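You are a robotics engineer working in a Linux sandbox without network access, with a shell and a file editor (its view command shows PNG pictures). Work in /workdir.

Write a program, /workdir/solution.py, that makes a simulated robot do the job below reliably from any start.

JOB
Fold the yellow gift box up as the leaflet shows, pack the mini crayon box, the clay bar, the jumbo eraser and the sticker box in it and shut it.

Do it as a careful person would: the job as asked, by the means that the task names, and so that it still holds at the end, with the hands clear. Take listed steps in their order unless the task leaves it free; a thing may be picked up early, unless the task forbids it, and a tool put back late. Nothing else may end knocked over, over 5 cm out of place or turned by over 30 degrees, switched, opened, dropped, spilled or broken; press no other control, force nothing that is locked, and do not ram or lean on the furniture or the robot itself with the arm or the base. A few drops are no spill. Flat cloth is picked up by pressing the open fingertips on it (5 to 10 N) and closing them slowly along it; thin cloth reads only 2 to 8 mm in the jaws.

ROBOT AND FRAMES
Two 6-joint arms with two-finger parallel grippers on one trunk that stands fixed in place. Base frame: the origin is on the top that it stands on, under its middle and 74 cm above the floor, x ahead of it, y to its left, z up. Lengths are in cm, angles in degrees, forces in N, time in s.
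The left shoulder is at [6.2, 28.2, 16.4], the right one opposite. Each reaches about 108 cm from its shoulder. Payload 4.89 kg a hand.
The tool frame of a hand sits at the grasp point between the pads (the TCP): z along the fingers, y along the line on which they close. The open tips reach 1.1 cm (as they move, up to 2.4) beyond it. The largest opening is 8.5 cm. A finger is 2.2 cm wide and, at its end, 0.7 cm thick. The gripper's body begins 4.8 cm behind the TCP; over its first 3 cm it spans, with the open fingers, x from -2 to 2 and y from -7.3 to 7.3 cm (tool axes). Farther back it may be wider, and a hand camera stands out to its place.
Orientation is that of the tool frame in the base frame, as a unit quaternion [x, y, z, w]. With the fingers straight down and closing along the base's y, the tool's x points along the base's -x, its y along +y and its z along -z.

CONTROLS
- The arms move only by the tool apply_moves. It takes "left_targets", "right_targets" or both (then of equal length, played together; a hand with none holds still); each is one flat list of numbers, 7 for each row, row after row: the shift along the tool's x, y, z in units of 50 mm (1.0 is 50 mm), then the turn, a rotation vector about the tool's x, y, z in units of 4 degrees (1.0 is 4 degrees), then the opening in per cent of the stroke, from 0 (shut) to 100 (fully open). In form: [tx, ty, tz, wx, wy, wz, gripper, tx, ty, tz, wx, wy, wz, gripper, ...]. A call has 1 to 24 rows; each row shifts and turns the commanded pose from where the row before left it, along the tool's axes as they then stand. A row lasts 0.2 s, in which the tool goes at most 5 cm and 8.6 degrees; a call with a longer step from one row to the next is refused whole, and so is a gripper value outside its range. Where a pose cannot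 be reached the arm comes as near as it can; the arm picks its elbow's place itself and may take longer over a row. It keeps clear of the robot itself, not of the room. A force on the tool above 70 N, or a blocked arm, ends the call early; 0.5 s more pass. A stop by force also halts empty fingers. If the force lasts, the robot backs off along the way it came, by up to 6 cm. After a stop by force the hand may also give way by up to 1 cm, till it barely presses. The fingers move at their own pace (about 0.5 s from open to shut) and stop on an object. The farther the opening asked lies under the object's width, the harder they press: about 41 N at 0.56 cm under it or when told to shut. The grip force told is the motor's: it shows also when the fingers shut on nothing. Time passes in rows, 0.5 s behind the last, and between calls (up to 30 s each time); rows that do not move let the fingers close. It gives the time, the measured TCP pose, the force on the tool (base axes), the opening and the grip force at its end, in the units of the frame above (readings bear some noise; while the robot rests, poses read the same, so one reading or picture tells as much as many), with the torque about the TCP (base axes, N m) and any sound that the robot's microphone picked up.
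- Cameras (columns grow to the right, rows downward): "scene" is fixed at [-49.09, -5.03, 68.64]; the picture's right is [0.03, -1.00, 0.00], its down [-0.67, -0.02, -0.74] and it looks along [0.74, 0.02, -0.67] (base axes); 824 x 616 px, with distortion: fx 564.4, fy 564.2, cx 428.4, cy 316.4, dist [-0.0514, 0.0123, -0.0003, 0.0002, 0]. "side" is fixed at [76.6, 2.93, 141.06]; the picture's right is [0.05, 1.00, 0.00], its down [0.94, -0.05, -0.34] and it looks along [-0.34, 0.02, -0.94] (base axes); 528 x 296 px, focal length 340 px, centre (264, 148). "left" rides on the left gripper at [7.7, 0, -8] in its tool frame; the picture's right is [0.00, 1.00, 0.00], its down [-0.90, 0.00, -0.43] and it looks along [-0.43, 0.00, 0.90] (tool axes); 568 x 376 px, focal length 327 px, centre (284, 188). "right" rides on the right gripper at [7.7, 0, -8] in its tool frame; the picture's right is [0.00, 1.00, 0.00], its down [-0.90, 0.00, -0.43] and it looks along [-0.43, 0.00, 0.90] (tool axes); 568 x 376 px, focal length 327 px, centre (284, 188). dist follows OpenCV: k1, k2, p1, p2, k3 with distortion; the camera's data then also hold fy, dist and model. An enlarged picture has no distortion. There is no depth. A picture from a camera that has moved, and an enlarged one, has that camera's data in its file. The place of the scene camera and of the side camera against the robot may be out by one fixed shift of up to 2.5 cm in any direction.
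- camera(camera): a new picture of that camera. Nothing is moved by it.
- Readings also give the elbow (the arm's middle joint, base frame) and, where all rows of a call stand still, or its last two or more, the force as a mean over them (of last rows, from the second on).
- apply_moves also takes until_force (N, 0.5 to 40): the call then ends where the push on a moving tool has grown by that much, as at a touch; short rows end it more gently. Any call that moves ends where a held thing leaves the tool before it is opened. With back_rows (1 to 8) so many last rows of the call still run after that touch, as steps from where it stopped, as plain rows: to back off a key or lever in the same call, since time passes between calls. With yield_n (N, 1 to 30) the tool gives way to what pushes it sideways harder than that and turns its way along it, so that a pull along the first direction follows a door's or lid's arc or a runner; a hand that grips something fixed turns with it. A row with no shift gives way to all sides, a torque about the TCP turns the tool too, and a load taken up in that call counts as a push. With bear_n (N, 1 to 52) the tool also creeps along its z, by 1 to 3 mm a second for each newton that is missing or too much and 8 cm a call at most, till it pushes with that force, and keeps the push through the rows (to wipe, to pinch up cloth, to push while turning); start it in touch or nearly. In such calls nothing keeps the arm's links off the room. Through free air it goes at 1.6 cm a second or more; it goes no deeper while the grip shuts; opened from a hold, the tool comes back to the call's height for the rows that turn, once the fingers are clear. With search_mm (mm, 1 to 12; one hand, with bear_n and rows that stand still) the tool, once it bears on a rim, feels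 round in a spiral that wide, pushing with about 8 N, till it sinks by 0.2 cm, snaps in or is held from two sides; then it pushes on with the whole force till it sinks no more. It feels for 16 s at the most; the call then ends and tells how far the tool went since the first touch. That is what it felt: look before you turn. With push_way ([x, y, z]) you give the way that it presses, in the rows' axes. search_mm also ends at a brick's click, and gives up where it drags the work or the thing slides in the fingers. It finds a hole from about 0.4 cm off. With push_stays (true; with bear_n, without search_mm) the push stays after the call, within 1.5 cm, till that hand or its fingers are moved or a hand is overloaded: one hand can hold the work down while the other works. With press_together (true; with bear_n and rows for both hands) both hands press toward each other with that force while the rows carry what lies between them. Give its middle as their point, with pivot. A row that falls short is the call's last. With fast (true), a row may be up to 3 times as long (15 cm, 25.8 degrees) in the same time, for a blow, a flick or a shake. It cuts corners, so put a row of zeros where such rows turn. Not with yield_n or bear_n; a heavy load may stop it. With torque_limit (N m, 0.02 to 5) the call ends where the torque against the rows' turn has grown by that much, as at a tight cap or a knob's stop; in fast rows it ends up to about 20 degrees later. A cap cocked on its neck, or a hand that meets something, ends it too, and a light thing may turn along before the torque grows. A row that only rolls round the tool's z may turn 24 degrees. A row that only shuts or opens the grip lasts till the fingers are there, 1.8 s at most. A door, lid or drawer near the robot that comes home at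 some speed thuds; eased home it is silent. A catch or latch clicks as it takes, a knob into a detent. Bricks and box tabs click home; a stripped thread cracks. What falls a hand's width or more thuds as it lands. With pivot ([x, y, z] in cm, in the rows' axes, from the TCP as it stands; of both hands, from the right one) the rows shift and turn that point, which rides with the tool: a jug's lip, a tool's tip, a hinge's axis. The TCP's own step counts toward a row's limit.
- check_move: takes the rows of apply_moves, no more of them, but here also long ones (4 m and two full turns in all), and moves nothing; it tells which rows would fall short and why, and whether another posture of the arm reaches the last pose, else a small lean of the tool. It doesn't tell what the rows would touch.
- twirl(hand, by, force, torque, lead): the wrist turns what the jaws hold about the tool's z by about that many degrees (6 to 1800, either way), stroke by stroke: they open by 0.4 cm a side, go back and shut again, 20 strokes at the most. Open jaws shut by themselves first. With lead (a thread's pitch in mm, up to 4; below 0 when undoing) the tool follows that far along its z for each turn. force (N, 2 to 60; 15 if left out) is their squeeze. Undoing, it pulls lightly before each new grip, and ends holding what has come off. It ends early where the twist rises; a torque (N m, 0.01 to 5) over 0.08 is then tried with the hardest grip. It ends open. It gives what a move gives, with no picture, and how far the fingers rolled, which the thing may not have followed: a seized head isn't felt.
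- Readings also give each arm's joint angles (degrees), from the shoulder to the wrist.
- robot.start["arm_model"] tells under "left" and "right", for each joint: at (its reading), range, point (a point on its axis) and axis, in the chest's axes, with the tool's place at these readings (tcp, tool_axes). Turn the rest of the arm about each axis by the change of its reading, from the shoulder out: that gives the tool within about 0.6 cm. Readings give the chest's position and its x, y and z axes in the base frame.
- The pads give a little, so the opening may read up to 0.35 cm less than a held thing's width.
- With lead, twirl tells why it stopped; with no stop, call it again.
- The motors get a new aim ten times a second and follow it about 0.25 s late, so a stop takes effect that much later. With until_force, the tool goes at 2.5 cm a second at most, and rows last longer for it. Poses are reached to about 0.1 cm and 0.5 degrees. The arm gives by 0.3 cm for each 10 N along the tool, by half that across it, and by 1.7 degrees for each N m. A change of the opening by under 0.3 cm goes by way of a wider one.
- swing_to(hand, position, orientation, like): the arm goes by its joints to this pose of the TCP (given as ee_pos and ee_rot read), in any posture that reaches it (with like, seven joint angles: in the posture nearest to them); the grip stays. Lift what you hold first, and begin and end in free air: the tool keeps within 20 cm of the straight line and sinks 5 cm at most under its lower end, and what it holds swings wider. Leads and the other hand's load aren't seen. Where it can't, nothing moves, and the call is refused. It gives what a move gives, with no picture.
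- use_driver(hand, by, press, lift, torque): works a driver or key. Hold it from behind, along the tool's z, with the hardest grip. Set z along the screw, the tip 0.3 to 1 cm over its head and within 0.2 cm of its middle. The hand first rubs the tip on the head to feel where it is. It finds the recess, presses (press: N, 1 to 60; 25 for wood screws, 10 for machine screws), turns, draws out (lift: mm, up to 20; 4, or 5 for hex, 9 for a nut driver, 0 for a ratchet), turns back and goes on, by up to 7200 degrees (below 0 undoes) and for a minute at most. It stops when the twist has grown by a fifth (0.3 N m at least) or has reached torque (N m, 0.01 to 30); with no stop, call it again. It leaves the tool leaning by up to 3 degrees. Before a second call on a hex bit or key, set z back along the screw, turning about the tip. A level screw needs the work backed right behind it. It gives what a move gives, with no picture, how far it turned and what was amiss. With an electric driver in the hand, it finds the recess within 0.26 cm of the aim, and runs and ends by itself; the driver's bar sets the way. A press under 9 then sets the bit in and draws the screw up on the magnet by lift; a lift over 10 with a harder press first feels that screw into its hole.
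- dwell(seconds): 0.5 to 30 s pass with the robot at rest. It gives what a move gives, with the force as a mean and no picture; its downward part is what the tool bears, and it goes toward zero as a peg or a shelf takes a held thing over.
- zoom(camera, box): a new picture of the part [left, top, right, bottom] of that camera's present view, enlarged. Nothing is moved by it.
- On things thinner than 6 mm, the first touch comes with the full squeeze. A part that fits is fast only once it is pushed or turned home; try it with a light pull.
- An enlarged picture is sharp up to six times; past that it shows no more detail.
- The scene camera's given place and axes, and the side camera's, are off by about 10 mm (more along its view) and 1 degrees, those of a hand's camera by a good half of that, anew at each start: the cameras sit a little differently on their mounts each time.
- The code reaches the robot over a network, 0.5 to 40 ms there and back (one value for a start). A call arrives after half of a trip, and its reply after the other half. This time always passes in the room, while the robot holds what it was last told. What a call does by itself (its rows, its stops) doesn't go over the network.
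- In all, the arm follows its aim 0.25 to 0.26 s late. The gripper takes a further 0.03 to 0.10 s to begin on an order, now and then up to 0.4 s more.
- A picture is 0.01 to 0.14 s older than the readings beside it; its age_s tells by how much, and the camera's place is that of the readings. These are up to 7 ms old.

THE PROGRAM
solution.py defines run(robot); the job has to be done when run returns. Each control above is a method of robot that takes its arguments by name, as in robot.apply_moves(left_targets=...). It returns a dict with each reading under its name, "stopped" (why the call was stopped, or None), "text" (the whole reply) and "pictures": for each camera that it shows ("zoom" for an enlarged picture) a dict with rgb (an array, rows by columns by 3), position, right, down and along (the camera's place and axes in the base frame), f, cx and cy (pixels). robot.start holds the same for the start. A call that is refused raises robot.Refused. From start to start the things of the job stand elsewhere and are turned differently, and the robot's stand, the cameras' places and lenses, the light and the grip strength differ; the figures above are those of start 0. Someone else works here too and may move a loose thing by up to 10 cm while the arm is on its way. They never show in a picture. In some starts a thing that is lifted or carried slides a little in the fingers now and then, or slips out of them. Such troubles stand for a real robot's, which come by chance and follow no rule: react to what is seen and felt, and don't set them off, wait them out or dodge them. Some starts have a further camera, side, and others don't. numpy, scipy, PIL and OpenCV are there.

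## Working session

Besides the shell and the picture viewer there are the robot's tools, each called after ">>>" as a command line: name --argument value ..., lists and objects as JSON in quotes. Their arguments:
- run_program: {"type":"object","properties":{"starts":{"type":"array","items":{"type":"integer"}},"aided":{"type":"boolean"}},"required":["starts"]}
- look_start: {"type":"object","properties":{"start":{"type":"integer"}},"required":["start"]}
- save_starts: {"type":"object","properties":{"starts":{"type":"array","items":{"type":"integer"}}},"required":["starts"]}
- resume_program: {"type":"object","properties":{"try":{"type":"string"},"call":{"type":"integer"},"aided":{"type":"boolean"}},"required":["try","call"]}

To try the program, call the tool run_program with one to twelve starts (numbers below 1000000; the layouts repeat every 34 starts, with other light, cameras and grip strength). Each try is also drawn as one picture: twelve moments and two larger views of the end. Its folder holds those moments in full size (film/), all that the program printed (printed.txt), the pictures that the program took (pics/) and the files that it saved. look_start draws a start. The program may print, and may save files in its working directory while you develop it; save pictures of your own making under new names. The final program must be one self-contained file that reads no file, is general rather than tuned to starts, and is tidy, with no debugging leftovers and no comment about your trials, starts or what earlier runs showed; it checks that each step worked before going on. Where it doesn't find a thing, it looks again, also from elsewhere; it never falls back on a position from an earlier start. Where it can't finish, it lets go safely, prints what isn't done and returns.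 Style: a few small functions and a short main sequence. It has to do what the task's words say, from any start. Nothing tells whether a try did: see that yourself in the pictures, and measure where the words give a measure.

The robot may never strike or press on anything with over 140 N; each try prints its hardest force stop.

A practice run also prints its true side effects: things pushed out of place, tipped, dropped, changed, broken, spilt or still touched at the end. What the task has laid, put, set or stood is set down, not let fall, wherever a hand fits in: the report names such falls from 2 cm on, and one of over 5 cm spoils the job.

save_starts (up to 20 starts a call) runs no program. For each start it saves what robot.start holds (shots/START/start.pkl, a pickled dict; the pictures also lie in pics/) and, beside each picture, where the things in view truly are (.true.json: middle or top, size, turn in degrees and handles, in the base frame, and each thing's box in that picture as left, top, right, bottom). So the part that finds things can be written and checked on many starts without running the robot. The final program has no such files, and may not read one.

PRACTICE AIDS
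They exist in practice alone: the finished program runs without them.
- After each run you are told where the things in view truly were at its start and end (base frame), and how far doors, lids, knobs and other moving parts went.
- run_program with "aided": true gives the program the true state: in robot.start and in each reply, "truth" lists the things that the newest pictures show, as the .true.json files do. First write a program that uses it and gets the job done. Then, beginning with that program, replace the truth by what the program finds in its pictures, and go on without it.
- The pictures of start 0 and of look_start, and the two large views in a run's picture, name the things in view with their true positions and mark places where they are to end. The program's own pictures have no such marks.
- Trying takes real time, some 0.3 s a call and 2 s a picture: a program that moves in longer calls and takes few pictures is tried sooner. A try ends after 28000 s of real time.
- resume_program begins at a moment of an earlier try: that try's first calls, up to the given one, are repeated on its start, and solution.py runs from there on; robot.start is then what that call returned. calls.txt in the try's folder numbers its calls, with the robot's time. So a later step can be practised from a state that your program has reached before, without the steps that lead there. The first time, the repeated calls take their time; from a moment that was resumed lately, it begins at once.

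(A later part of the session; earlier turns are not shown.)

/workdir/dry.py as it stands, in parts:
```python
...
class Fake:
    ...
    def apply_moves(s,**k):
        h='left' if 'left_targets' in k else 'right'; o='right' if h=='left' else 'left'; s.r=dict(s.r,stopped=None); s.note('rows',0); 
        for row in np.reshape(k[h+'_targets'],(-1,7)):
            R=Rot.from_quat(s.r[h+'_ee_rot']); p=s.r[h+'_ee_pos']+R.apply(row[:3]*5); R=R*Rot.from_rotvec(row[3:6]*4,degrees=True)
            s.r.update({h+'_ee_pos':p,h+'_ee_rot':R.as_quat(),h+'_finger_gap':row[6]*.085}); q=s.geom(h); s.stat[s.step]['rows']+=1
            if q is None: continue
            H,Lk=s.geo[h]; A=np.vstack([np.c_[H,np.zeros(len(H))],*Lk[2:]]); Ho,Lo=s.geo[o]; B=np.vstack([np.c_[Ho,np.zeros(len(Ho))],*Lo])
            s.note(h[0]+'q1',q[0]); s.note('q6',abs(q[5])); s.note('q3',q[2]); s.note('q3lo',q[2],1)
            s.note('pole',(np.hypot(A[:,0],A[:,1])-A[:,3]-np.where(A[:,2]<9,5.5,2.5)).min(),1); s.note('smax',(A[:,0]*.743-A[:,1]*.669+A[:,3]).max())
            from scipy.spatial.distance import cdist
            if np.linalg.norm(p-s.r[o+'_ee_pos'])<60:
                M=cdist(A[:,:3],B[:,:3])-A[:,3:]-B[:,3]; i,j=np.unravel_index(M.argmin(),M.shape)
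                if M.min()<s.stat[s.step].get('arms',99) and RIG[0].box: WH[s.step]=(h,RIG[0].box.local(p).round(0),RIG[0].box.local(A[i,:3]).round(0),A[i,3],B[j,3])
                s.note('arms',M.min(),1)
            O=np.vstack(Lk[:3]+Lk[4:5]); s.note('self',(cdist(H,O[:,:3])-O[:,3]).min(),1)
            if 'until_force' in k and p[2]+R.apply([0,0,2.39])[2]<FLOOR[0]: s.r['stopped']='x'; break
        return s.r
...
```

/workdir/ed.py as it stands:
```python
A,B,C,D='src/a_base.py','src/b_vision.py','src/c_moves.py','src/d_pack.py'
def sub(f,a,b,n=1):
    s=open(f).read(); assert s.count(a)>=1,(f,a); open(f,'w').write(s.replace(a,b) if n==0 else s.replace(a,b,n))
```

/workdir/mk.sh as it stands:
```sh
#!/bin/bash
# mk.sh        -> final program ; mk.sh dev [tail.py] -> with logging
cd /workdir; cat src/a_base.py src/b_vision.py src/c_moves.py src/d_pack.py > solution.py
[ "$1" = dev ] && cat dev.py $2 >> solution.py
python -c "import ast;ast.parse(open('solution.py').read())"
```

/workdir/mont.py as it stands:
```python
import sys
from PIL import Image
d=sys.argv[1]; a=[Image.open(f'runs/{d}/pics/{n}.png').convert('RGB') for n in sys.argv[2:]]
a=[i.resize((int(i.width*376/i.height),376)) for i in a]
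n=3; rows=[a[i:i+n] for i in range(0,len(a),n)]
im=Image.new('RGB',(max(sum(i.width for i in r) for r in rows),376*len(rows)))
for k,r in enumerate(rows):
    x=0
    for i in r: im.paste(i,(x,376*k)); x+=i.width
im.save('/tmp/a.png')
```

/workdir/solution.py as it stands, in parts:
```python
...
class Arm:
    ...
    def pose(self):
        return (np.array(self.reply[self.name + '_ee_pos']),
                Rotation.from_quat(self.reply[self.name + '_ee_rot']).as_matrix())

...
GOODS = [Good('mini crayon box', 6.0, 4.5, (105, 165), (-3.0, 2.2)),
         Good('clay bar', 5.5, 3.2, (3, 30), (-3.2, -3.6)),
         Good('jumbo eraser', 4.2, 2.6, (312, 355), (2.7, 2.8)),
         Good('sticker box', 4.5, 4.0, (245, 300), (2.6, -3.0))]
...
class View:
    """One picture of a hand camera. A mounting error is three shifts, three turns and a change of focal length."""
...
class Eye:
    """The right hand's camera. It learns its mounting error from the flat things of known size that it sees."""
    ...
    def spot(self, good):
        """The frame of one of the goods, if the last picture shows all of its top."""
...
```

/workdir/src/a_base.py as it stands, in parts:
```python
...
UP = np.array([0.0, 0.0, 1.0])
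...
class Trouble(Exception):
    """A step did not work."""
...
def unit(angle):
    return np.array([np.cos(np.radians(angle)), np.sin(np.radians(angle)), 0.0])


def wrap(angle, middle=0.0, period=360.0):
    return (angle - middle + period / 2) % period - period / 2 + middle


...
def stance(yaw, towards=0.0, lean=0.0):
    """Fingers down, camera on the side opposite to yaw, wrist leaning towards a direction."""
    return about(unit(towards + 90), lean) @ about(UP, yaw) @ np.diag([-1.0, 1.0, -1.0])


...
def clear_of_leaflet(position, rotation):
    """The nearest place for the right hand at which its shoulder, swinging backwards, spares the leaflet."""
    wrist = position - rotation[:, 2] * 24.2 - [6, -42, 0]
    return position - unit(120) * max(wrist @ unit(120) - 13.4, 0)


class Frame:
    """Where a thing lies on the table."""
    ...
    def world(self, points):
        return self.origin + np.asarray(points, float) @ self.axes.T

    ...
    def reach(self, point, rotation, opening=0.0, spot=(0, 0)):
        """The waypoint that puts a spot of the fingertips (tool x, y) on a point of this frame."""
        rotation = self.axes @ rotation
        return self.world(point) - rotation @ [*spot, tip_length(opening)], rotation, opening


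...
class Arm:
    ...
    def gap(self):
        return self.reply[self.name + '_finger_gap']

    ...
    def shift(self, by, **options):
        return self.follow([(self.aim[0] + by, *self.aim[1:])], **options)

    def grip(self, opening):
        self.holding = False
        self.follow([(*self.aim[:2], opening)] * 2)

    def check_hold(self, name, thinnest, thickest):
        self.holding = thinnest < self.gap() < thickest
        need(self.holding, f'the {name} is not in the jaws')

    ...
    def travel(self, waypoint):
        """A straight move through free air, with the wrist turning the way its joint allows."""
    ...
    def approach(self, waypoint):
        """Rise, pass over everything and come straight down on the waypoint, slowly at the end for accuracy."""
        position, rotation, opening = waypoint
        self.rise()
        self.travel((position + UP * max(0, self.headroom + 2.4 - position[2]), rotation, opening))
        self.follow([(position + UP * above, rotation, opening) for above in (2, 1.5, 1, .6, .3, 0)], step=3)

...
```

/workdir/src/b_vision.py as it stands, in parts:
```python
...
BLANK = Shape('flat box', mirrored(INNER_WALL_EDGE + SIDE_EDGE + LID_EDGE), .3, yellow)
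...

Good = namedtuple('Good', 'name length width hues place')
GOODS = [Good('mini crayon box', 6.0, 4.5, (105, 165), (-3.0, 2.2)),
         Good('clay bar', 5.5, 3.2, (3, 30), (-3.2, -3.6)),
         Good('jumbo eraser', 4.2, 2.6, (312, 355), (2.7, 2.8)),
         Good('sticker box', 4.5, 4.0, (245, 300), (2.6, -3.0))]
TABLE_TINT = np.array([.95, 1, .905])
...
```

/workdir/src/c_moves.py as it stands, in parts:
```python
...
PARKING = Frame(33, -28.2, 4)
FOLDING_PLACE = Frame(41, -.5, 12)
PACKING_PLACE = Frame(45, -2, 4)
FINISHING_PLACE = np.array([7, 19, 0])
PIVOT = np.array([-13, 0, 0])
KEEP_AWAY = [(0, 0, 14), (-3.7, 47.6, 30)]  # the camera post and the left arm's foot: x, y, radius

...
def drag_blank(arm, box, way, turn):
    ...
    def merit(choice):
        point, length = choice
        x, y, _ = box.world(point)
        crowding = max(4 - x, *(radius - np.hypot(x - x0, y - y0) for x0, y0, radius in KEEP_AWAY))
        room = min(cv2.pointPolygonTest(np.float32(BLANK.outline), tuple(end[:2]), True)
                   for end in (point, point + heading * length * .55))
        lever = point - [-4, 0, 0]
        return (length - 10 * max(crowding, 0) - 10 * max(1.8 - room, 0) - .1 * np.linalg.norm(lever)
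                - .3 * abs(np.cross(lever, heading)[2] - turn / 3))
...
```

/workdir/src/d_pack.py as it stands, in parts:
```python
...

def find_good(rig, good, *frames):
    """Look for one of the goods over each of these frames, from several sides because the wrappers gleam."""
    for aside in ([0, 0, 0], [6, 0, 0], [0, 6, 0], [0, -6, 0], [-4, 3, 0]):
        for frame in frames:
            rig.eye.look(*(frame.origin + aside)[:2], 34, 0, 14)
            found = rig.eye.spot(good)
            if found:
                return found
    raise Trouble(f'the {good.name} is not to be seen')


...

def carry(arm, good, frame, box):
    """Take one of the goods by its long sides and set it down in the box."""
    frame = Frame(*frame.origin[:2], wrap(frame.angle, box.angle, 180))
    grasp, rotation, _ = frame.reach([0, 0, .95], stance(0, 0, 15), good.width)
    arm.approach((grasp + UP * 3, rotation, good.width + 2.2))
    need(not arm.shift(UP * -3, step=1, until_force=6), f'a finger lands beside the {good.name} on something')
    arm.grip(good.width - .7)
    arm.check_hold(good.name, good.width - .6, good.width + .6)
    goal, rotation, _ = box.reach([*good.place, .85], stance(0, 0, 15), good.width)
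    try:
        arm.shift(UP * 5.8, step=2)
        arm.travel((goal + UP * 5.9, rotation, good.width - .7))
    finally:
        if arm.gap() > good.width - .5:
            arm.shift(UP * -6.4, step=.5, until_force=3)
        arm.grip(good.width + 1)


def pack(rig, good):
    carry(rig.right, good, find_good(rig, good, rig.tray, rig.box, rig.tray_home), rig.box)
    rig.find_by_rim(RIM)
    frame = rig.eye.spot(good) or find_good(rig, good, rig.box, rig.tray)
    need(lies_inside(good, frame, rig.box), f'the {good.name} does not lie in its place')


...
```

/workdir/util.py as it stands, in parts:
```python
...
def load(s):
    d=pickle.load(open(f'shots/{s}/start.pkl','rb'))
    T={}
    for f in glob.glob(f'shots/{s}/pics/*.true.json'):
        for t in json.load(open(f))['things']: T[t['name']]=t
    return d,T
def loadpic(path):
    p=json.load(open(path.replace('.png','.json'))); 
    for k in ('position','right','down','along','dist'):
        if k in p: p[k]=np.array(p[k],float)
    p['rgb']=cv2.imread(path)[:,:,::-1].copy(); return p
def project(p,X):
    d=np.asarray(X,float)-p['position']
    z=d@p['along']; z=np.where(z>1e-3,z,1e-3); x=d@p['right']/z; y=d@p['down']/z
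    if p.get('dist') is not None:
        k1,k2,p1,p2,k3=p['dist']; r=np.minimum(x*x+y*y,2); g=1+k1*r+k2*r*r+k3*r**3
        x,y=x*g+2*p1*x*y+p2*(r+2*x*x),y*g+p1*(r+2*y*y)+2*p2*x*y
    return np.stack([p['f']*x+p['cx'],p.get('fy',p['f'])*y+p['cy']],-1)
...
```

View /tmp/a.png

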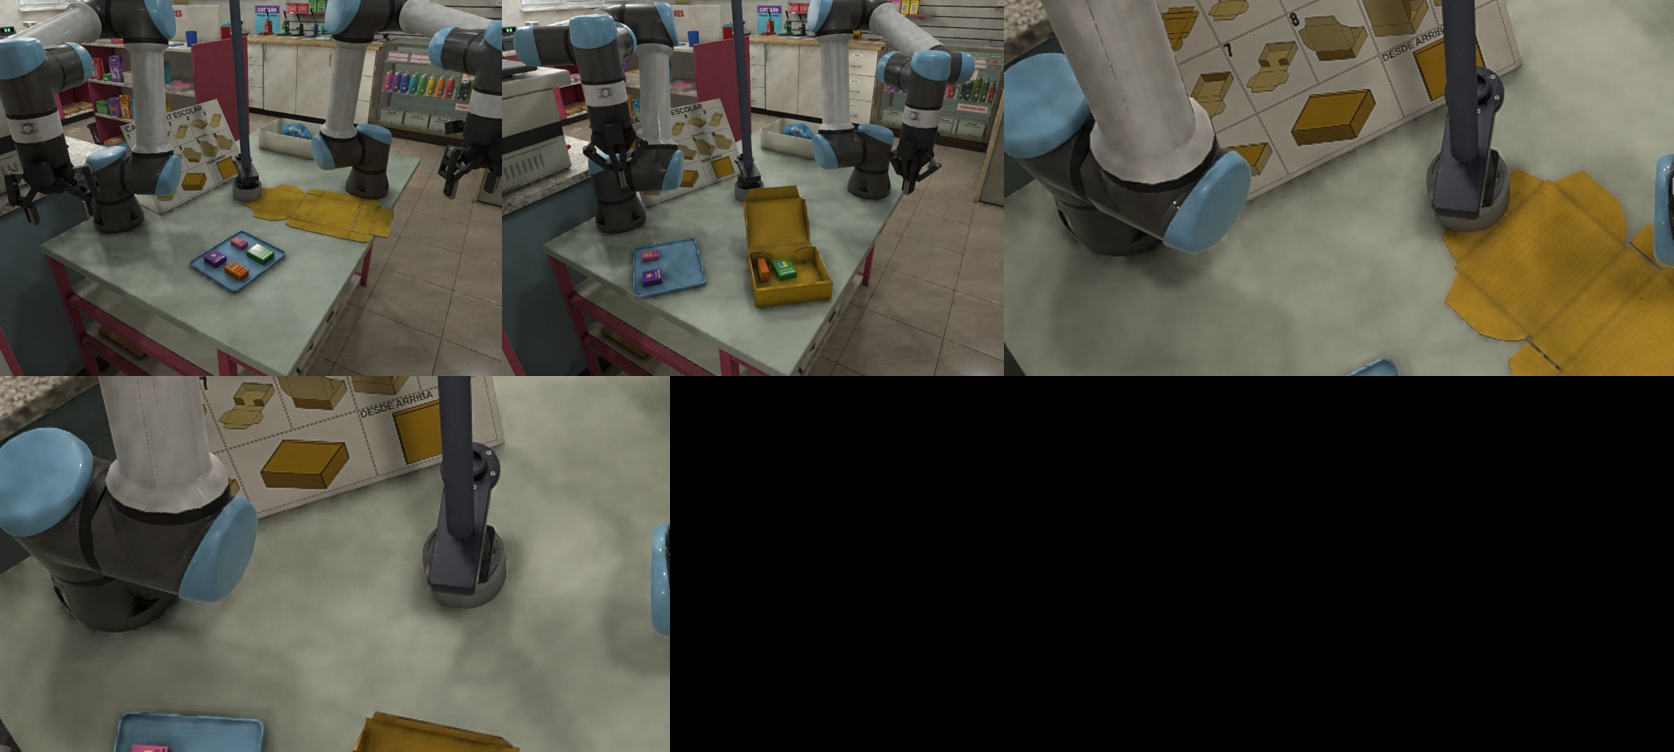

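```bash
cd /workdir && python - <<'E'
from util import load
d,T=load(0)
for h in ('left','right'):
    m=d['arm_model'][h]
    print(h, type(m), m if not isinstance(m,dict) else {k:v for k,v in m.items() if k!='joints'})
    if isinstance(m,dict) and 'joints' in m:
        for j in m['joints']: print('  ',j)
for s in range(40):
    d,T=load(s); q=d['right_joint angles']
    if q[0]<-60 or q[0]>15: print(s,q,d['right_ee_pos'],d['right_elbow'])
E
cat kin.py
```

```text
left <class 'dict'> {'at': [-1.0, 5.33, 0.0, 91.11, 96.43, 90.0, -1.0], 'range': [[-170.0, 170.0], [-95.0, 112.0], [0.0, 0.0], [2.0, 164.0], [-66.0, 273.0], [-170.0, 170.0], [-175.0, 175.0]], 'point': [[6.0, 42.0, 0.0], [6.24, 28.2, 0.0], [6.24, 28.2, 0.0], [9.96, 41.37, 42.32], [48.9, 42.05, 37.93], [49.13, 29.35, 37.93], [59.12, 29.53, 27.93]], 'axis': [[0.0, 0.0, -1.0], [-0.0175, 0.9998, 0.0], [0.0, 0.0, 0.0], [-0.0175, 0.9998, 0.0], [0.0175, -0.9998, 0.0], [0.9998, 0.0175, -0.0001], [0.0, 0.0001, 1.0]], 'slides': [False, False, False, False, False, False, False], 'tcp': [59.12, 29.52, 13.72], 'tool_axes': [[-1.0, -0.0001, 0.0], [-0.0001, 1.0, -0.0001], [0.0, -0.0001, -1.0]]}
right <class 'dict'> {'at': [-7.31, 9.97, 0.0, 86.1, 96.08, 90.0, -7.31], 'range': [[-170.0, 170.0], [-95.0, 112.0], [0.0, 0.0], [2.0, 164.0], [-66.0, 273.0], [-170.0, 170.0], [-175.0, 175.0]], 'point': [[6.0, -42.0, 0.0], [7.76, -28.31, 0.0], [7.76, -28.31, 0.0], [13.39, -42.24, 41.86], [52.05, -47.2, 37.72], [53.67, -34.6, 37.72], [63.59, -35.87, 27.72]], 'axis': [[0.0, 0.0, 1.0], [0.1272, 0.9919, 0.0], [0.0, 0.0, 0.0], [0.1272, 0.9919, 0.0], [-0.1272, -0.9919, 0.0], [-0.9919, 0.1272, -0.0002], [0.0002, 0.0, -1.0]], 'slides': [False, False, False, False, False, False, False], 'tcp': [63.59, -35.87, 13.51], 'tool_axes': [[-1.0, 0.0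, -0.0002], [0.0, 1.0, 0.0], [0.0002, 0.0, -1.0]]}
1 [15.9, 7.5, 0.0, 93.5, 100.9, 90.0, 15.9] [54.25, -14.28, 26.91] [11.01, -39.94, 58.17]
3 [34.2, 14.9, 0.0, 87.6, 102.5, 90.0, 34.2] [47.4, 2.34, 24.82] [14.68, -35.38, 57.43]
6 [35.4, 15.4, 0.0, 81.2, 96.6, 90.0, 35.4] [47.31, 3.82, 28.67] [14.95, -34.72, 57.35]
7 [18.9, 11.3, 0.0, 92.7, 104.1, 90.0, 18.9] [55.02, -11.03, 24.35] [13.66, -38.38, 58.01]
10 [40.6, 7.4, 0.0, 86.5, 93.8, 90.0, 40.6] [38.67, 3.7, 31.73] [9.7, -37.72, 58.4]
11 [17.8, 8.5, 0.0, 82.4, 90.9, 90.0, 17.8] [54.73, -12.29, 33.64] [11.69, -39.32, 58.43]
17 [19.6, 11.2, 0.0, 88.0, 99.2, 90.0, 19.5] [55.17, -10.25, 27.64] [13.46, -38.37, 58.16]
24 [43.4, 11.4, 0.0, 88.7, 100.2, 90.0, 43.4] [38.22, 6.91, 26.99] [11.6, -35.97, 58.13]
26 [15.7, 8.1, 0.0, 97.2, 105.3, 90.0, 15.7] [54.19, -14.56, 23.91] [11.75, -39.86, 58.52]
28 [-115.3, -81.6, 0.0, 57.7, -23.9, 90.0, -115.3] [38.59, -4.38, 34.23] [24.37, -4.65, 22.54]
30 [30.1, 9.1, 0.0, 88.2, 97.2, 90.0, 30.1] [47.4, -2.55, 29.24] [11.64, -37.91, 58.41]
31 [-115.4, -81.7, 0.0, 58.1, -23.6, 90.0, -115.4] [38.57, -4.6, 34.26] [24.59, -4.14, 22.41]
35 [21.1, 13.8, 0.0, 90.2, 104.0, 89.9, 21.0] [55.46, -8.54, 24.02] [15.09, -37.66, 57.96]
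36 [-134.4, -92.7, 0.0, 55.1, -37.6, 90.0, -134.4] [55.01, -11.04, 21.25] [36.1, -11.94, 14.36]
37 [39.6, 6.0, 0.0, 84.4, 90.4, 90.0, 39.6] [38.75, 2.52, 34.2] [9.16, -38.53, 58.52]
import numpy as np
from scipy.spatial.transform import Rotation as Rot
def _r(v,a): return Rot.from_rotvec(np.array(v,float)*np.radians(a)).as_matrix()
LIM=np.array([[-170,170],[-95,112],[2,164],[-66,273],[-170,170],[-175,175]],float)
# left arm at zero: upper arm up, forearm up ; right arm is the mirror image in y
def fk(h,q):
    """q: 6 angles. returns tcp,R,points"""
    q1,q2,q3,q4,q5,q6=q
    A=_r([0,0,-1],q1); b=np.array([6,42,16.4])
    sh=b+A@[0,-13.8,0]; B=A@_r([0,1,0],q2)
    e0=sh+B@[0,0,42.5]; e1=e0+A@[0,13.1,0]; C=B@_r([0,1,0],q3)
    w1=e1+C@[0,0,39.2]; w2=w1+A@[0,-12.7,0]; D=C@_r([0,-1,0],q4)
    w3=w2+D@[10,0,0]; E=D@_r([1,0,0],q5-90); F=E@_r([0,0,1],q6)
    R=F@np.diag([-1.,1,-1]); fl=w3+R[:,2]*10; tcp=w3+R[:,2]*24.2
    P=np.array([b,sh,e0,e1,w1,w2,w3,fl,tcp])
    if h=='right':
        M=np.diag([1.,-1,1]); P=P@M; R=M@R@M
    return P[-1],R,P
def ik(h,p,R,flip=False):
    p=np.array(p,float)
    if h=='right':
        M=np.diag([1.,-1,1]); p=M@p; R=M@R@M
    w=p-R[:,2]*24.2-[6,42,16.4]; r=np.hypot(w[0],w[1]); off=13.4
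    if r<off+1e-6: return None
    a=np.arctan2(w[1],w[0])+np.arcsin(off/r)
    A=_r([0,0,1],np.degrees(a)); F=A.T@R@np.diag([-1.,1,-1]); z=F[:,2]
    t=np.arcsin(np.clip(-z[1],-1,1)); pit=np.arctan2(z[0],z[2])
    if flip: t=np.pi-t; pit+=np.pi
    q5=(np.degrees(t)+90+180)%360-180
    D=_r([0,1,0],np.degrees(pit)); G=(D@_r([1,0,0],np.degrees(t))).T@F; q6=np.degrees(np.arctan2(G[1,0],G[0,0]))
    u=A.T@w-D@[10,0,0]; L=np.hypot(u[0],u[2]); c=(L*L-42.5**2-39.2**2)/(2*42.5*39.2)
    if abs(c)>1: return None
    q3=np.arccos(c); q2=np.arctan2(u[0],u[2])-np.arctan2(39.2*np.sin(q3),42.5+39.2*np.cos(q3))
    q4=(np.degrees(q2+q3-pit)+76)%360-76
    return np.array([-np.degrees(a),np.degrees(q2),np.degrees(q3),q4,q5,q6])
if __name__=='__main__':
    from util import *
    np.set_printoptions(precision=2,suppress=True)
    for s in range(3):
        d,T=load(s)
        for h in('left','right'):
            q=np.delete(d['arm_model'][h]['at'],2); p,R,P=fk(h,q)
            print(p-d[h+'_ee_pos'],(P[3]-d[h+'_elbow']),ik(h,d[h+'_ee_pos'],Rot.from_quat(d[h+'_ee_rot']).as_matrix())-q)
    print(ik('right',[38.94,-6.3,28.06],Rot.from_quat([0.952, 0.306, -0.001, -0.002]).as_matrix()))
```

```bash
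cd /workdir && sed -n '/lay out/,/FAIL/p' runs/069_start10/log.txt | cut -c1-100; sed -n '/lay out/,$p' runs/069_start10/moves.txt | grep ' l ' | cut -c1-90 | head -44;  sed -n '/tip the box back/,$p' runs/069_start29/log.txt | cut -c1-130 | head -14; sed -n '/pack the mini/,$p' runs/069_start29/moves.txt | cut -c1-120 | head -12
```

```text
* lay out the flat box @ 30 45s
 find 33 flat box [ 7.65 17.52 83.35] err [ 0.13 -0.04] -0.7  
drag_blank @ 34 51s
 find 44 flat box [15.98 18.11 75.89] err [ 0.03 -0.08] -1.1  
drag_blank @ 45 72s
 find 55 flat box [26.67 16.22 66.92] err [ 0.04 -0.06] -1.1  
drag_blank @ 56 94s
FAIL ['place_blank:567', 'drag_blank:527', 'hold:225', 'need:27'] Trouble('the left hand did not com
* lay out the flat box @ 64 111s
 find 68 flat box [26.57 16.06 66.7 ] err [-0.1  -0.12] -0.3  
drag_blank @ 69 119s
FAIL ['place_blank:567', 'drag_blank:527', 'hold:225', 'need:27'] Trouble('the left hand did not com
* lay out the flat box @ 77 130s
 find 81 flat box [26.59 16.1  66.57] err [-0.15 -0.17] -0.4  
drag_blank @ 82 137s
FAIL ['place_blank:567', 'drag_blank:527', 'hold:225', 'need:27'] Trouble('the left hand did not com
* lay out the flat box @ 90 149s
 find 94 flat box [26.52 16.11 66.53] err [-0.16 -0.1 ] -0.5  
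drag_blank @ 95 156s
FAIL ['place_blank:567', 'drag_blank:527', 'hold:225', 'need:27'] Trouble('the left hand did not com
35 t53 l 9 tip [12.88 23.55  3.18] F [ 0.3 -0.4  0. ] gap 0.0 
36 t55 l 6 tip [13.12 22.89  1.52] F [ 0.3  0.1 -0.3] gap 0.0 
37 t57 l 7 tip [13.   23.03  0.48] F [0.1 0.  0.5] gap 0.0 stopped in row 6 (left hand): t
38 t58 l 4 tip [13.04 22.99  0.41] F [-3.1  0.9 10.9] gap 0.0 
39 t61 l 15 tip [27.91 21.74  0.44] F [-3.2 -0.8  9.6] gap 0.0 
40 t62 l 1 tip [28.02 21.57  2.74] F [-0.2 -0.1  0.1] gap 0.0 
41 t64 l 9 tip [43.86 30.31 19.56] F [ 0.6 -0.8 -0.2] gap 0.0 
46 t73 l 9 tip [19.02 27.58  2.93] F [-0.7 -0.2  0.2] gap 0.0 
47 t75 l 6 tip [19.13 27.88  1.35] F [-0.4  0.4  0.8] gap 0.0 
48 t77 l 7 tip [19.23 27.92  0.48] F [0.6 0.5 2. ] gap 0.0 stopped in row 6 (left hand): t
49 t78 l 4 tip [19.23 27.9   0.36] F [ 0.4 -0.1 10.3] gap 0.0 
50 t82 l 15 tip [33.67 24.57  0.32] F [-3.2  1.9  9.9] gap 0.0 
51 t82 l 1 tip [33.84 24.52  2.65] F [ 0.7  0.1 -0.9] gap 0.0 
52 t85 l 9 tip [44.18 30.11 19.66] F [-0.2 -0.3 -0.8] gap 0.0 
57 t93 l 9 tip [32.3  28.97  3.16] F [-0.2 -0.1 -0.3] gap 0.0 
58 t95 l 6 tip [32.97 28.79  1.41] F [ 0.3 -1.   0.5] gap 0.0 
59 t97 l 7 tip [32.88 28.89  0.34] F [0.3 0.2 1.4] gap 0.0 stopped in row 7 (left hand): t
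60 t98 l 4 tip [32.83 28.82 -0.33] F [-0.1  0.1  3.1] gap 0.0 
64 t99 l 2 tip [32.75 28.95  7.77] F [-0.1  0.1  0.7] gap 0.0 
65 t101 l 9 tip [44.24 29.97 19.68] F [-0.5 -0.5  0.1] gap 0.0 
70 t110 l 9 tip [31.73 29.04  3.09] F [-0.2  0.4 -0.2] gap 0.0 
71 t112 l 6 tip [31.75 29.11  1.33] F [-0.7 -1.1 -1. ] gap 0.0 
72 t113 l 7 tip [31.81 29.19  0.43] F [-0.7  0.3  0.4] gap 0.0 stopped in row 6 (left hand
73 t115 l 4 tip [31.8  29.19 -0.15] F [-1.4  0.8  3.3] gap 0.0 
77 t116 l 2 tip [31.92 28.87  7.99] F [ 0.1 -0.3  0.4] gap 0.0 
78 t118 l 9 tip [43.8  30.19 19.37] F [-1.1  0.6  0.1] gap 0.0 
83 t127 l 9 tip [32.1  29.26  3.33] F [0.5 0.1 0.3] gap 0.0 
84 t129 l 6 tip [31.98 29.24  0.97] F [-0.1  0.4  1.7] gap 0.0 
85 t130 l 7 tip [31.93 29.17  0.46] F [-0.1 -0.8  1.3] gap 0.0 stopped in row 5 (left hand
86 t132 l 4 tip [31.89 29.18 -0.16] F [ 0.  -0.6  2.8] gap 0.0 
90 t132 l 2 tip [31.96 29.17  7.86] F [0.6 0.5 0.1] gap 0.0 
91 t135 l 9 tip [44.06 29.83 19.6 ] F [-0.3  0.5  0.6] gap 0.0 
96 t144 l 9 tip [31.44 29.45  3.14] F [ 1.2 -0.1 -0.5] gap 0.0 
97 t146 l 6 tip [32.   29.02  1.34] F [ 0.  -0.3 -0.6] gap 0.0 
98 t147 l 7 tip [32.07 29.05  0.43] F [0.6 0.3 0.9] gap 0.0 stopped in row 6 (left hand): 
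99 t148 l 4 tip [32.08 29.04 -0.17] F [-0.5  0.   3.9] gap 0.0 
103 t150 l 2 tip [31.87 28.98  7.87] F [-0.2 -0.4  0.3] gap 0.0 
104 t152 l 9 tip [44.13 30.16 19.53] F [-0.2 -0.1 -0.2] gap 0.0 
* tip the box back @ 342 732s
 sees [-0.15]  F=89 I=88 Lbe=87 Lfe=90 Lw=92 Ls=90 Tk=58 Rfe=90 Rs=90 T=91
take_side_wall @ 345 734s
 find 357 open box [45.53 -1.81  3.91] err [ 0.03 -0.01] -0.1 B=38 F=89 I=88 Lbe=87 Lfe=90 Lw=92 Ls=90 Tk=58 T=91 
  q1 [29.8, 29.5]
* pack the mini crayon box @ 357 753s
 spot 360 mini crayon box [ 32.14 -25.89  94.76] err [ 0.1  -0.05] -0.2
FAIL ['pack:846', 'carry:832', 'need:27'] Trouble('a finger lands beside the mini crayon box on something')
## fail [45.5, -1.8, 0.2] 4.0 0 B=38 Lbe=87 Lfe=90 Lw=92 Ls=90 Tk=58 Rbe=89 Rs=90
 find 372 open box [45.55 -1.82  4.  ] err [ 0.05 -0.03] 0.0 B=38 F=89 I=88 Lbe=87 Lfe=90 Lw=92 Ls=90 Tk=58 T=91 
* pack the mini crayon box @ 372 770s
 spot 375 mini crayon box [ 32.14 -25.93  94.76] err [ 0.07 -0.05] -0.2
FAIL ['pack:846', 'carry:832', 'need:27'] Trouble('a finger lands beside the mini crayon box on something')
## fail [45.5, -1.8, 0.2] 4.0 0 B=38 Lbe=87 Lfe=90 Lw=92 Ls=90 Tk=58 Rbe=89 Rs=90
* pack the mini crayon box
358 t711 r 12 tip [ -9.41 -25.97  21.87] F [ 0.1 -0.1 -0.1] gap 0.02 
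361 t715 r 12 tip [-15.1  -23.32  17.79] F [0.5 0.3 0.7] gap 6.76 
362 t717 r 9 tip [-14.92 -23.27   4.48] F [0.5 0.3 0.3] gap 6.76 
363 t719 r 3 tip [-14.91 -23.26   2.48] F [0.1 0.2 1.4] gap 6.76 stopped in row 3 (right hand): the force on the tool ch
367 t720 l 1 tip [ 0.85 31.76 21.98] F [-0.6 -0.4  0.1] gap 0.0 
368 t721 r 5 tip [-15.1  -23.07  21.9 ] F [-0.4  0.1  0.6] gap 6.76 
369 t722 l 1 tip [ 0.56 31.74 19.65] F [ 0.2 -0.4 -0.2] gap 0.0 
370 t724 r 5 tip [ 0.21 -7.77 26.67] F [-0.3  0.6  0.3] gap 0.0 
* pack the mini crayon box
373 t728 r 12 tip [ -9.49 -25.88  22.15] F [ 0.3 -0.8 -0.3] gap 0.0 
376 t732 r 12 tip [-14.97 -23.36  17.84] F [1.2 0.1 0.4] gap 6.72 
```

```bash
cd /workdir && cat > where.py <<'E'
import sys,glob,json
from util import *
exec(open('solution.py').read().split('# ======== DEV')[0])
e=Eye(None)
for f in sorted(glob.glob(f'runs/{sys.argv[1]}/pics/*_right.png')):
    p=loadpic(f); p={k:(np.array(v) if isinstance(v,list) else v) for k,v in p.items()}
    e.view=View(p,np.ones(3)); print(f[-14:],*[(g.name[:4],r.pose.round(1).tolist()) for g in GOODS[:2] for r in [e.spot(g)] if r])
E
python where.py 069_start29 | head -40; grep '^\*' runs/069_start29/log.txt | head -16
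```

```text
/000_right.png
/006_right.png ('mini', [25.9, -2.5, 50.4]) ('clay', [32.9, -8.3, 49.9])
/009_right.png ('mini', [26.0, -2.6, 50.0]) ('clay', [32.9, -8.3, 50.7])
/013_right.png ('mini', [26.4, -0.8, 51.1]) ('clay', [33.5, -6.7, 49.8])
/017_right.png ('mini', [25.7, -2.2, 50.4]) ('clay', [32.7, -8.2, 49.8])
/020_right.png ('mini', [25.7, -2.2, 49.9]) ('clay', [32.8, -8.0, 50.2])
/035_right.png ('mini', [31.5, -26.5, 95.0]) ('clay', [36.7, -24.7, 93.6])
/038_right.png
/053_right.png
/067_right.png
/081_right.png
/095_right.png
/108_right.png
/121_right.png
/124_right.png ('clay', [37.2, -23.5, 93.8])
/128_right.png
/154_right.png
/179_right.png
/206_right.png
/238_right.png
/268_right.png
/297_right.png
/321_right.png
/343_right.png
/368_right.png
/390_right.png
/393_right.png
/406_right.png
/409_right.png ('mini', [31.4, -26.3, 94.8]) ('clay', [36.6, -24.5, 93.7])
/414_right.png ('clay', [37.2, -24.0, 93.4])
/421_right.png
/424_right.png ('mini', [31.4, -26.3, 94.2]) ('clay', [36.6, -24.5, 93.5])
/429_right.png ('clay', [37.2, -24.0, 92.2])
/436_right.png
/439_right.png ('mini', [31.4, -26.2, 94.4]) ('clay', [36.5, -24.5, 93.0])
/444_right.png ('clay', [37.2, -24.1, 92.6])
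/451_right.png
/454_right.png ('mini', [31.4, -26.3, 95.2]) ('clay', [36.5, -24.6, 93.3])
/459_right.png ('clay', [37.1, -24.0, 91.5])
/466_right.png
* find the tray @ 1 1s
* slide the tray aside @ 14 21s
* lay out the flat box @ 29 43s
* raise the right side wall @ 104 189s
* raise the left side wall @ 126 251s
* fold in the front ears @ 148 301s
* raise the front wall @ 172 367s
* lock the inner wall @ 201 428s
* fold in the back ears @ 229 480s
* crease the back wall @ 255 537s
* fold the right flap of the lid @ 277 588s
* fold the left flap of the lid @ 298 635s
* fold the tuck @ 321 682s
* tip the box back @ 342 732s
* pack the mini crayon box @ 357 753s
* pack the mini crayon box @ 372 770s
```

```bash
cd /workdir && python mont.py 069_start29 020_right 035_right 409_right; sed -n '/slide the tray aside/,/lay out/p' runs/069_start29/moves.txt | cut -c1-130; sed -n '/slide the tray aside/,/lay out/p' runs/069_start29/log.txt | cut -c1-130
```

```text
* slide the tray aside
15 t20 r 1 tip [32.3  -8.68 25.53] F [-0.4  0.  -1. ] gap 0.02 
18 t22 r 6 tip [ 38.98 -33.84  27.47] F [-0.8  1.4 -1.4] gap 0.02 
19 t25 l 8 tip [32.62 -1.01  8.85] F [-0.1  0.4  0.3] gap 2.42 
20 t27 l 7 tip [32.79 -1.3   1.99] F [ 0.4 -0.6 -0.1] gap 2.42 
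21 t28 l 3 tip [32.77 -1.09  0.58] F [ 0.5  0.4 -0.6] gap 2.42 
22 t29 l 2 tip [32.77 -1.1   0.6 ] F [ 0.  -0.4  0. ] gap 0.29 
23 t33 l 20 tip [ 32.46 -19.98   0.59] F [-0.1  1.6 -1. ] gap 0.29 
24 t34 l 2 tip [ 32.45 -19.97   0.69] F [ 0.2 -0.7  0.3] gap 2.39 
25 t36 l 2 tip [ 32.3  -19.87   9.17] F [ 0.2  0.2 -0.5] gap 2.39 
26 t38 l 12 tip [43.89 30.11 19.27] F [ 0.2  0.4 -0.3] gap 0.0 
27 t40 r 3 tip [ 36.62 -27.15  25.57] F [ 0.3 -0.5  0.7] gap 0.02 
* lay out the flat box
* slide the tray aside @ 14 21s
 find 17 tray [ 27.45  -7.47 -39.57] err [-0.06 -0.01] -0.6  
 find 29 tray [ 32.92 -28.26   3.55] err [-0.08  0.04] -0.5  
  q1 [30.0, 55.5]
* lay out the flat box @ 29 43s
```

View /tmp/a.png

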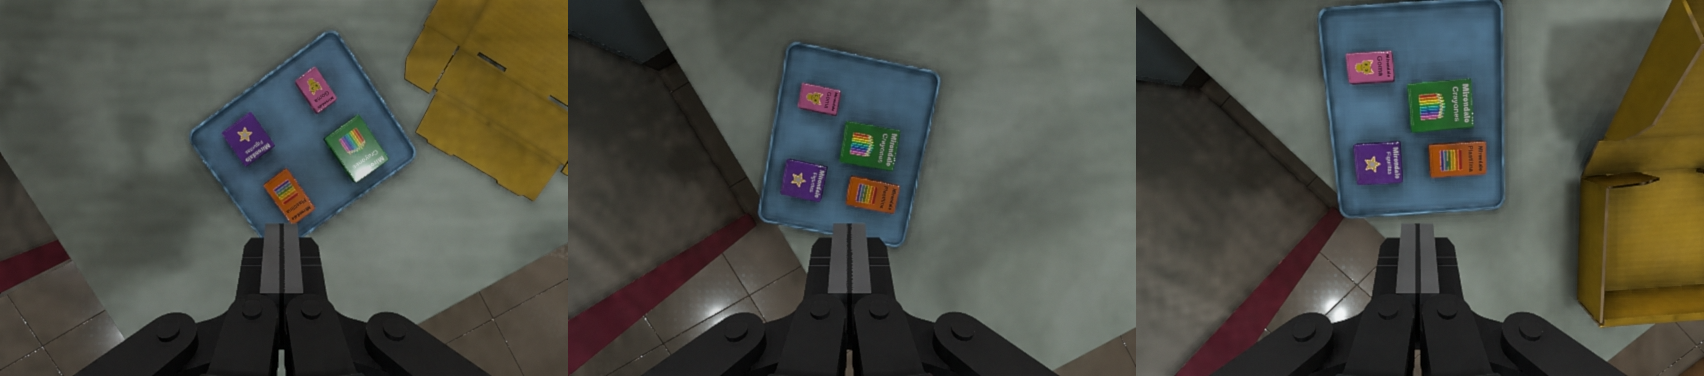

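```bash
cd /workdir && cp -r src src_069 && python - <<'E'
from ed import *
s=open(D).read()
a=s.index('def carry'); b=s.index('def pack(')
s=s[:a]+'''def pick_up(arm, good, frame):
    """Take one of the goods by its long sides, or by its ends if something is in the way. Gives the width held."""
    for turn, width in ((0, good.width), (90, good.length)):
        yaw = wrap(frame.angle + turn, 35, 180)
        grasp, rotation, _ = Frame(*frame.origin[:2], yaw).reach([0, 0, 1], PACKING_STANCE, width)
        arm.approach((grasp + UP * 3, rotation, width + 2.2))
        if not arm.shift(UP * -3, step=1, until_force=6):
            arm.grip(width - .7)
            arm.check_hold(good.name, width - .6, width + .6)
            return width
    raise Trouble(f'there is no room for the fingers beside the {good.name}')


def carry(arm, good, frame, box):
    """Bring one of the goods round the open lid and set it down in the box."""
    width = pick_up(arm, good, frame)
    u, v = good.place
    goal, rotation, _ = box.reach([u, v - np.sign(v) * width / 2, 6.8], PACKING_STANCE, width)
    corner = goal + box.axes[:, 1] * ((arm.aim[0] - goal) @ box.axes[:, 1])
    try:
        arm.shift(UP * 5.8, step=2)
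        arm.travel((corner, rotation, width - .7))
        arm.travel((goal, rotation, width - .7))
    finally:
        if arm.gap() > width - .5:
            arm.shift(UP * -6.4, step=.5, until_force=3)
        arm.grip(width + 1)


'''+s[b:]
s=s.replace("def find_good(","PACKING_STANCE = stance(0, 0, 20)\n\n\ndef find_good(",1)
open(D,'w').write(s)
sub(B,"Good = namedtuple('Good', 'name length width hues place')","Good = namedtuple('Good', 'name length width hues place')  # place: u of its middle, v of its outer side")
sub(B,"(-3.0, 2.2))","(-3.0, 4.8))")
sub(B,"(-3.2, -3.6))","(2.1, -6.0))")
sub(B,"(2.7, 2.8))","(-3.6, -5.9))")
sub(B,"(2.6, -3.0))","(2.9, 5.1))")
sub(C,"PACKING_PLACE = Frame(45, -2, 4)","PACKING_PLACE = Frame(47, -2.3, 4)")
sub(C,"FOLDING_PLACE = Frame(41, -.5, 12)","FOLDING_PLACE = Frame(42, -.7, 12)")
sub(A,"position - unit(120) * max(wrist @ unit(120) - 13.4, 0)","position - unit(117) * max(wrist @ unit(117) - 13.4, 0)")
sub(C,"""        room = min(cv2.pointPolygonTest(np.float32(BLANK.outline), tuple(end[:2]), True)
                   for end in (point, point + heading * length * .55))
""","""        room = min(cv2.pointPolygonTest(np.float32(BLANK.outline), tuple(end[:2]), True)
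                   for end in (point, point + heading * length * .55))
        room = min(room, TABLE_FRONT - box.world([point, point + heading * length * 1.25]).dot(unit(42)).max())
""")
sub(C,"KEEP_AWAY = [","TABLE_FRONT = 35  # the table's front edge is at least this far from the origin, in the direction of 42 degrees\nKEEP_AWAY = [")
sub('dry.py',"[:2],4)\n","[:2],94)\n")
sub('dry.py',"            if 'until_force' in k and p[2]","            if 'until_force' in k and 'pack' not in s.step and p[2]")
E
./mk.sh; python dry.py
```

```text
find the tray          arms 26.3 lq1 -1 pole 16.2 q3 121 q3lo 65 q6 136 rows 61 rq1 27.0 self 9 smax 73
slide the tray aside   arms 4.9 lq1 55 pole 6.2 q3 121 q3lo 74 q6 62 rows 68 rq1 18.9 self 9 smax 62
lay out the flat box   arms 16.6 lq1 38 pole 12.7 q3 141 q3lo 76 q6 156 rows 283 rq1 27.0 self 8 smax 58
raise the right side w arms 3.7 lq1 25 pole 16.6 q3 132 q3lo 83 q6 141 rows 187 rq1 24.3 self 9 smax 58 wall 0.1
raise the left side wa arms 2.9 lq1 28 pole 16.5 q3 134 q3lo 109 q6 100 rows 156 rq1 23.1 self 9 smax 58 wall 0.8
fold in the front ears arms 3.8 lq1 42 pole 11.5 q3 141 q3lo 71 q6 153 rows 139 rq1 30.5 self 8 smax 57 wall 1.6
raise the front wall   arms 2.3 lq1 36 pole 14.1 q3 141 q3lo 73 q6 144 rows 199 rq1 30.5 self 8 smax 54 wall 1.6 right [-6.  1. 11.] [-3.  1. 19.] 0.0 0.0
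lock the inner wall    arms 1.3 lq1 33 pole 14.5 q3 141 q3lo 69 q6 101 rows 169 rq1 30.5 self 9 smax 60 wall 1.6 left [6. 3. 3.] [-2.  2. 10.] 0.0 0.0
fold in the back ears  arms 3.8 lq1 54 pole 7.4 q3 142 q3lo 80 q6 99 rows 163 rq1 21.8 self 8 smax 67
crease the back wall   arms 2.2 lq1 57 pole 4.8 q3 148 q3lo 94 q6 158 rows 166 rq1 26.4 self 5 smax 58 wall 0.6 left [-10.   9.   9.] [-18.   3.  12.] 0.0 0.0
fold the right flap of arms 3.2 lq1 38 pole 14.8 q3 148 q3lo 108 q6 105 rows 188 rq1 30.1 self 9 smax 58 wall 0.6
fold the left flap of  arms 3.2 lq1 41 pole 14.7 q3 148 q3lo 108 q6 126 rows 187 rq1 27.0 self 9 smax 58 wall 0.6
fold the tuck          arms 2.3 lq1 60 pole 4.1 q3 138 q3lo 108 q6 122 rows 195 rq1 27.0 self 9 smax 49 wall 1.3 left [-26.   4.   5.] [-15.   1.  13.] 0.0 0.0
tip the box back       arms 25.1 lq1 29 pole 16.1 q3 121 q3lo 76 q6 160 rows 76 rq1 27.0 self 9 smax 58
pack the mini crayon b arms 17.0 pole 15.2 q3 137 q3lo 86 q6 100 rows 79 rq1 30.1 self 7 smax 63
pack the clay bar      arms 23.4 pole 17.4 q3 146 q3lo 85 q6 100 rows 77 rq1 27.5 self 6 smax 67
pack the jumbo eraser  arms 23.7 pole 16.7 q3 143 q3lo 94 q6 100 rows 79 rq1 24.0 self 7 smax 66
pack the sticker box   arms 17.1 pole 16.2 q3 154 q3lo 76 q6 100 rows 81 rq1 28.3 self 7 smax 70
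shut the lid           arms 0.4 lq1 60 pole 3.9 q3 128 q3lo 80 q6 166 rows 185 rq1 27.0 self 5 smax 67 left [5. 4. 9.] [11. -3. 18.] 0.0 0.0
push the box aside     arms 22.5 lq1 35 pole 13.9 q3 128 q3lo 69 q6 62 rows 67 rq1 22.3 self 9 smax 62
slide the tray back    arms 4.2 lq1 55 pole 6.2 q3 121 q3lo 74 q6 62 rows 78 rq1 18.9 self 9 smax 62
```

```bash
cd /workdir && cat util.py | head -60; cat > flo.py <<'E'
import sys,glob,re
from util import *
from PIL import Image,ImageDraw
ims=[]
for d in sorted(glob.glob('runs/069_start*')):
    best=None
    for f in sorted(glob.glob(d+'/pics/*_right.png'))[:8]:
        p=loadpic(f)
        if abs(p['position'][1]+28)<3: best=p;break
    s,t=np.meshgrid(np.arange(30,110,.25),np.arange(-80,20,.25)); P=np.dstack([.743*s+.669*t,-.669*s+.743*t,0*s-74])
    q=project(best,P).astype(np.float32); im=cv2.remap(best['rgb'],q[...,0]-.5,q[...,1]-.5,cv2.INTER_LINEAR)
    im=Image.fromarray(np.clip(im*2.0,0,255).astype('uint8')); D=ImageDraw.Draw(im); D.text((2,2),d[-7:])
    for k in (60,70,80,90): D.line([((k-30)*4,0),((k-30)*4,400)],fill=(255,255,0) if k==70 else (0,160,0))
    ims.append(np.array(im))
Image.fromarray(np.vstack([np.hstack(ims[:6]),np.hstack(ims[6:])])).save('/tmp/a.png')
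E
python flo.py
```

```text
import pickle,json,glob,os,cv2,numpy as np
def load(s):
    d=pickle.load(open(f'shots/{s}/start.pkl','rb'))
    T={}
    for f in glob.glob(f'shots/{s}/pics/*.true.json'):
        for t in json.load(open(f))['things']: T[t['name']]=t
    return d,T
def loadpic(path):
    p=json.load(open(path.replace('.png','.json'))); 
    for k in ('position','right','down','along','dist'):
        if k in p: p[k]=np.array(p[k],float)
    p['rgb']=cv2.imread(path)[:,:,::-1].copy(); return p
def project(p,X):
    d=np.asarray(X,float)-p['position']
    z=d@p['along']; z=np.where(z>1e-3,z,1e-3); x=d@p['right']/z; y=d@p['down']/z
    if p.get('dist') is not None:
        k1,k2,p1,p2,k3=p['dist']; r=np.minimum(x*x+y*y,2); g=1+k1*r+k2*r*r+k3*r**3
        x,y=x*g+2*p1*x*y+p2*(r+2*x*x),y*g+p1*(r+2*y*y)+2*p2*x*y
    return np.stack([p['f']*x+p['cx'],p.get('fy',p['f'])*y+p['cy']],-1)
def ortho(p,c,ang,ur,vr,res,z=0.3):
    """columns: u along ang; rows: -v"""
    a=np.radians(ang); u=np.arange(ur[0],ur[1],1/res); v=np.arange(vr[1],vr[0],-1/res)
    U,V=np.meshgrid(u,v)
    X=np.stack([c[0]+U*np.cos(a)-V*np.sin(a),c[1]+U*np.sin(a)+V*np.cos(a),np.full_like(U,z)],-1)
    q=project(p,X).astype(np.float32)
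    return cv2.remap(p['rgb'],q[...,0]-.5,q[...,1]-.5,cv2.INTER_LINEAR)
```

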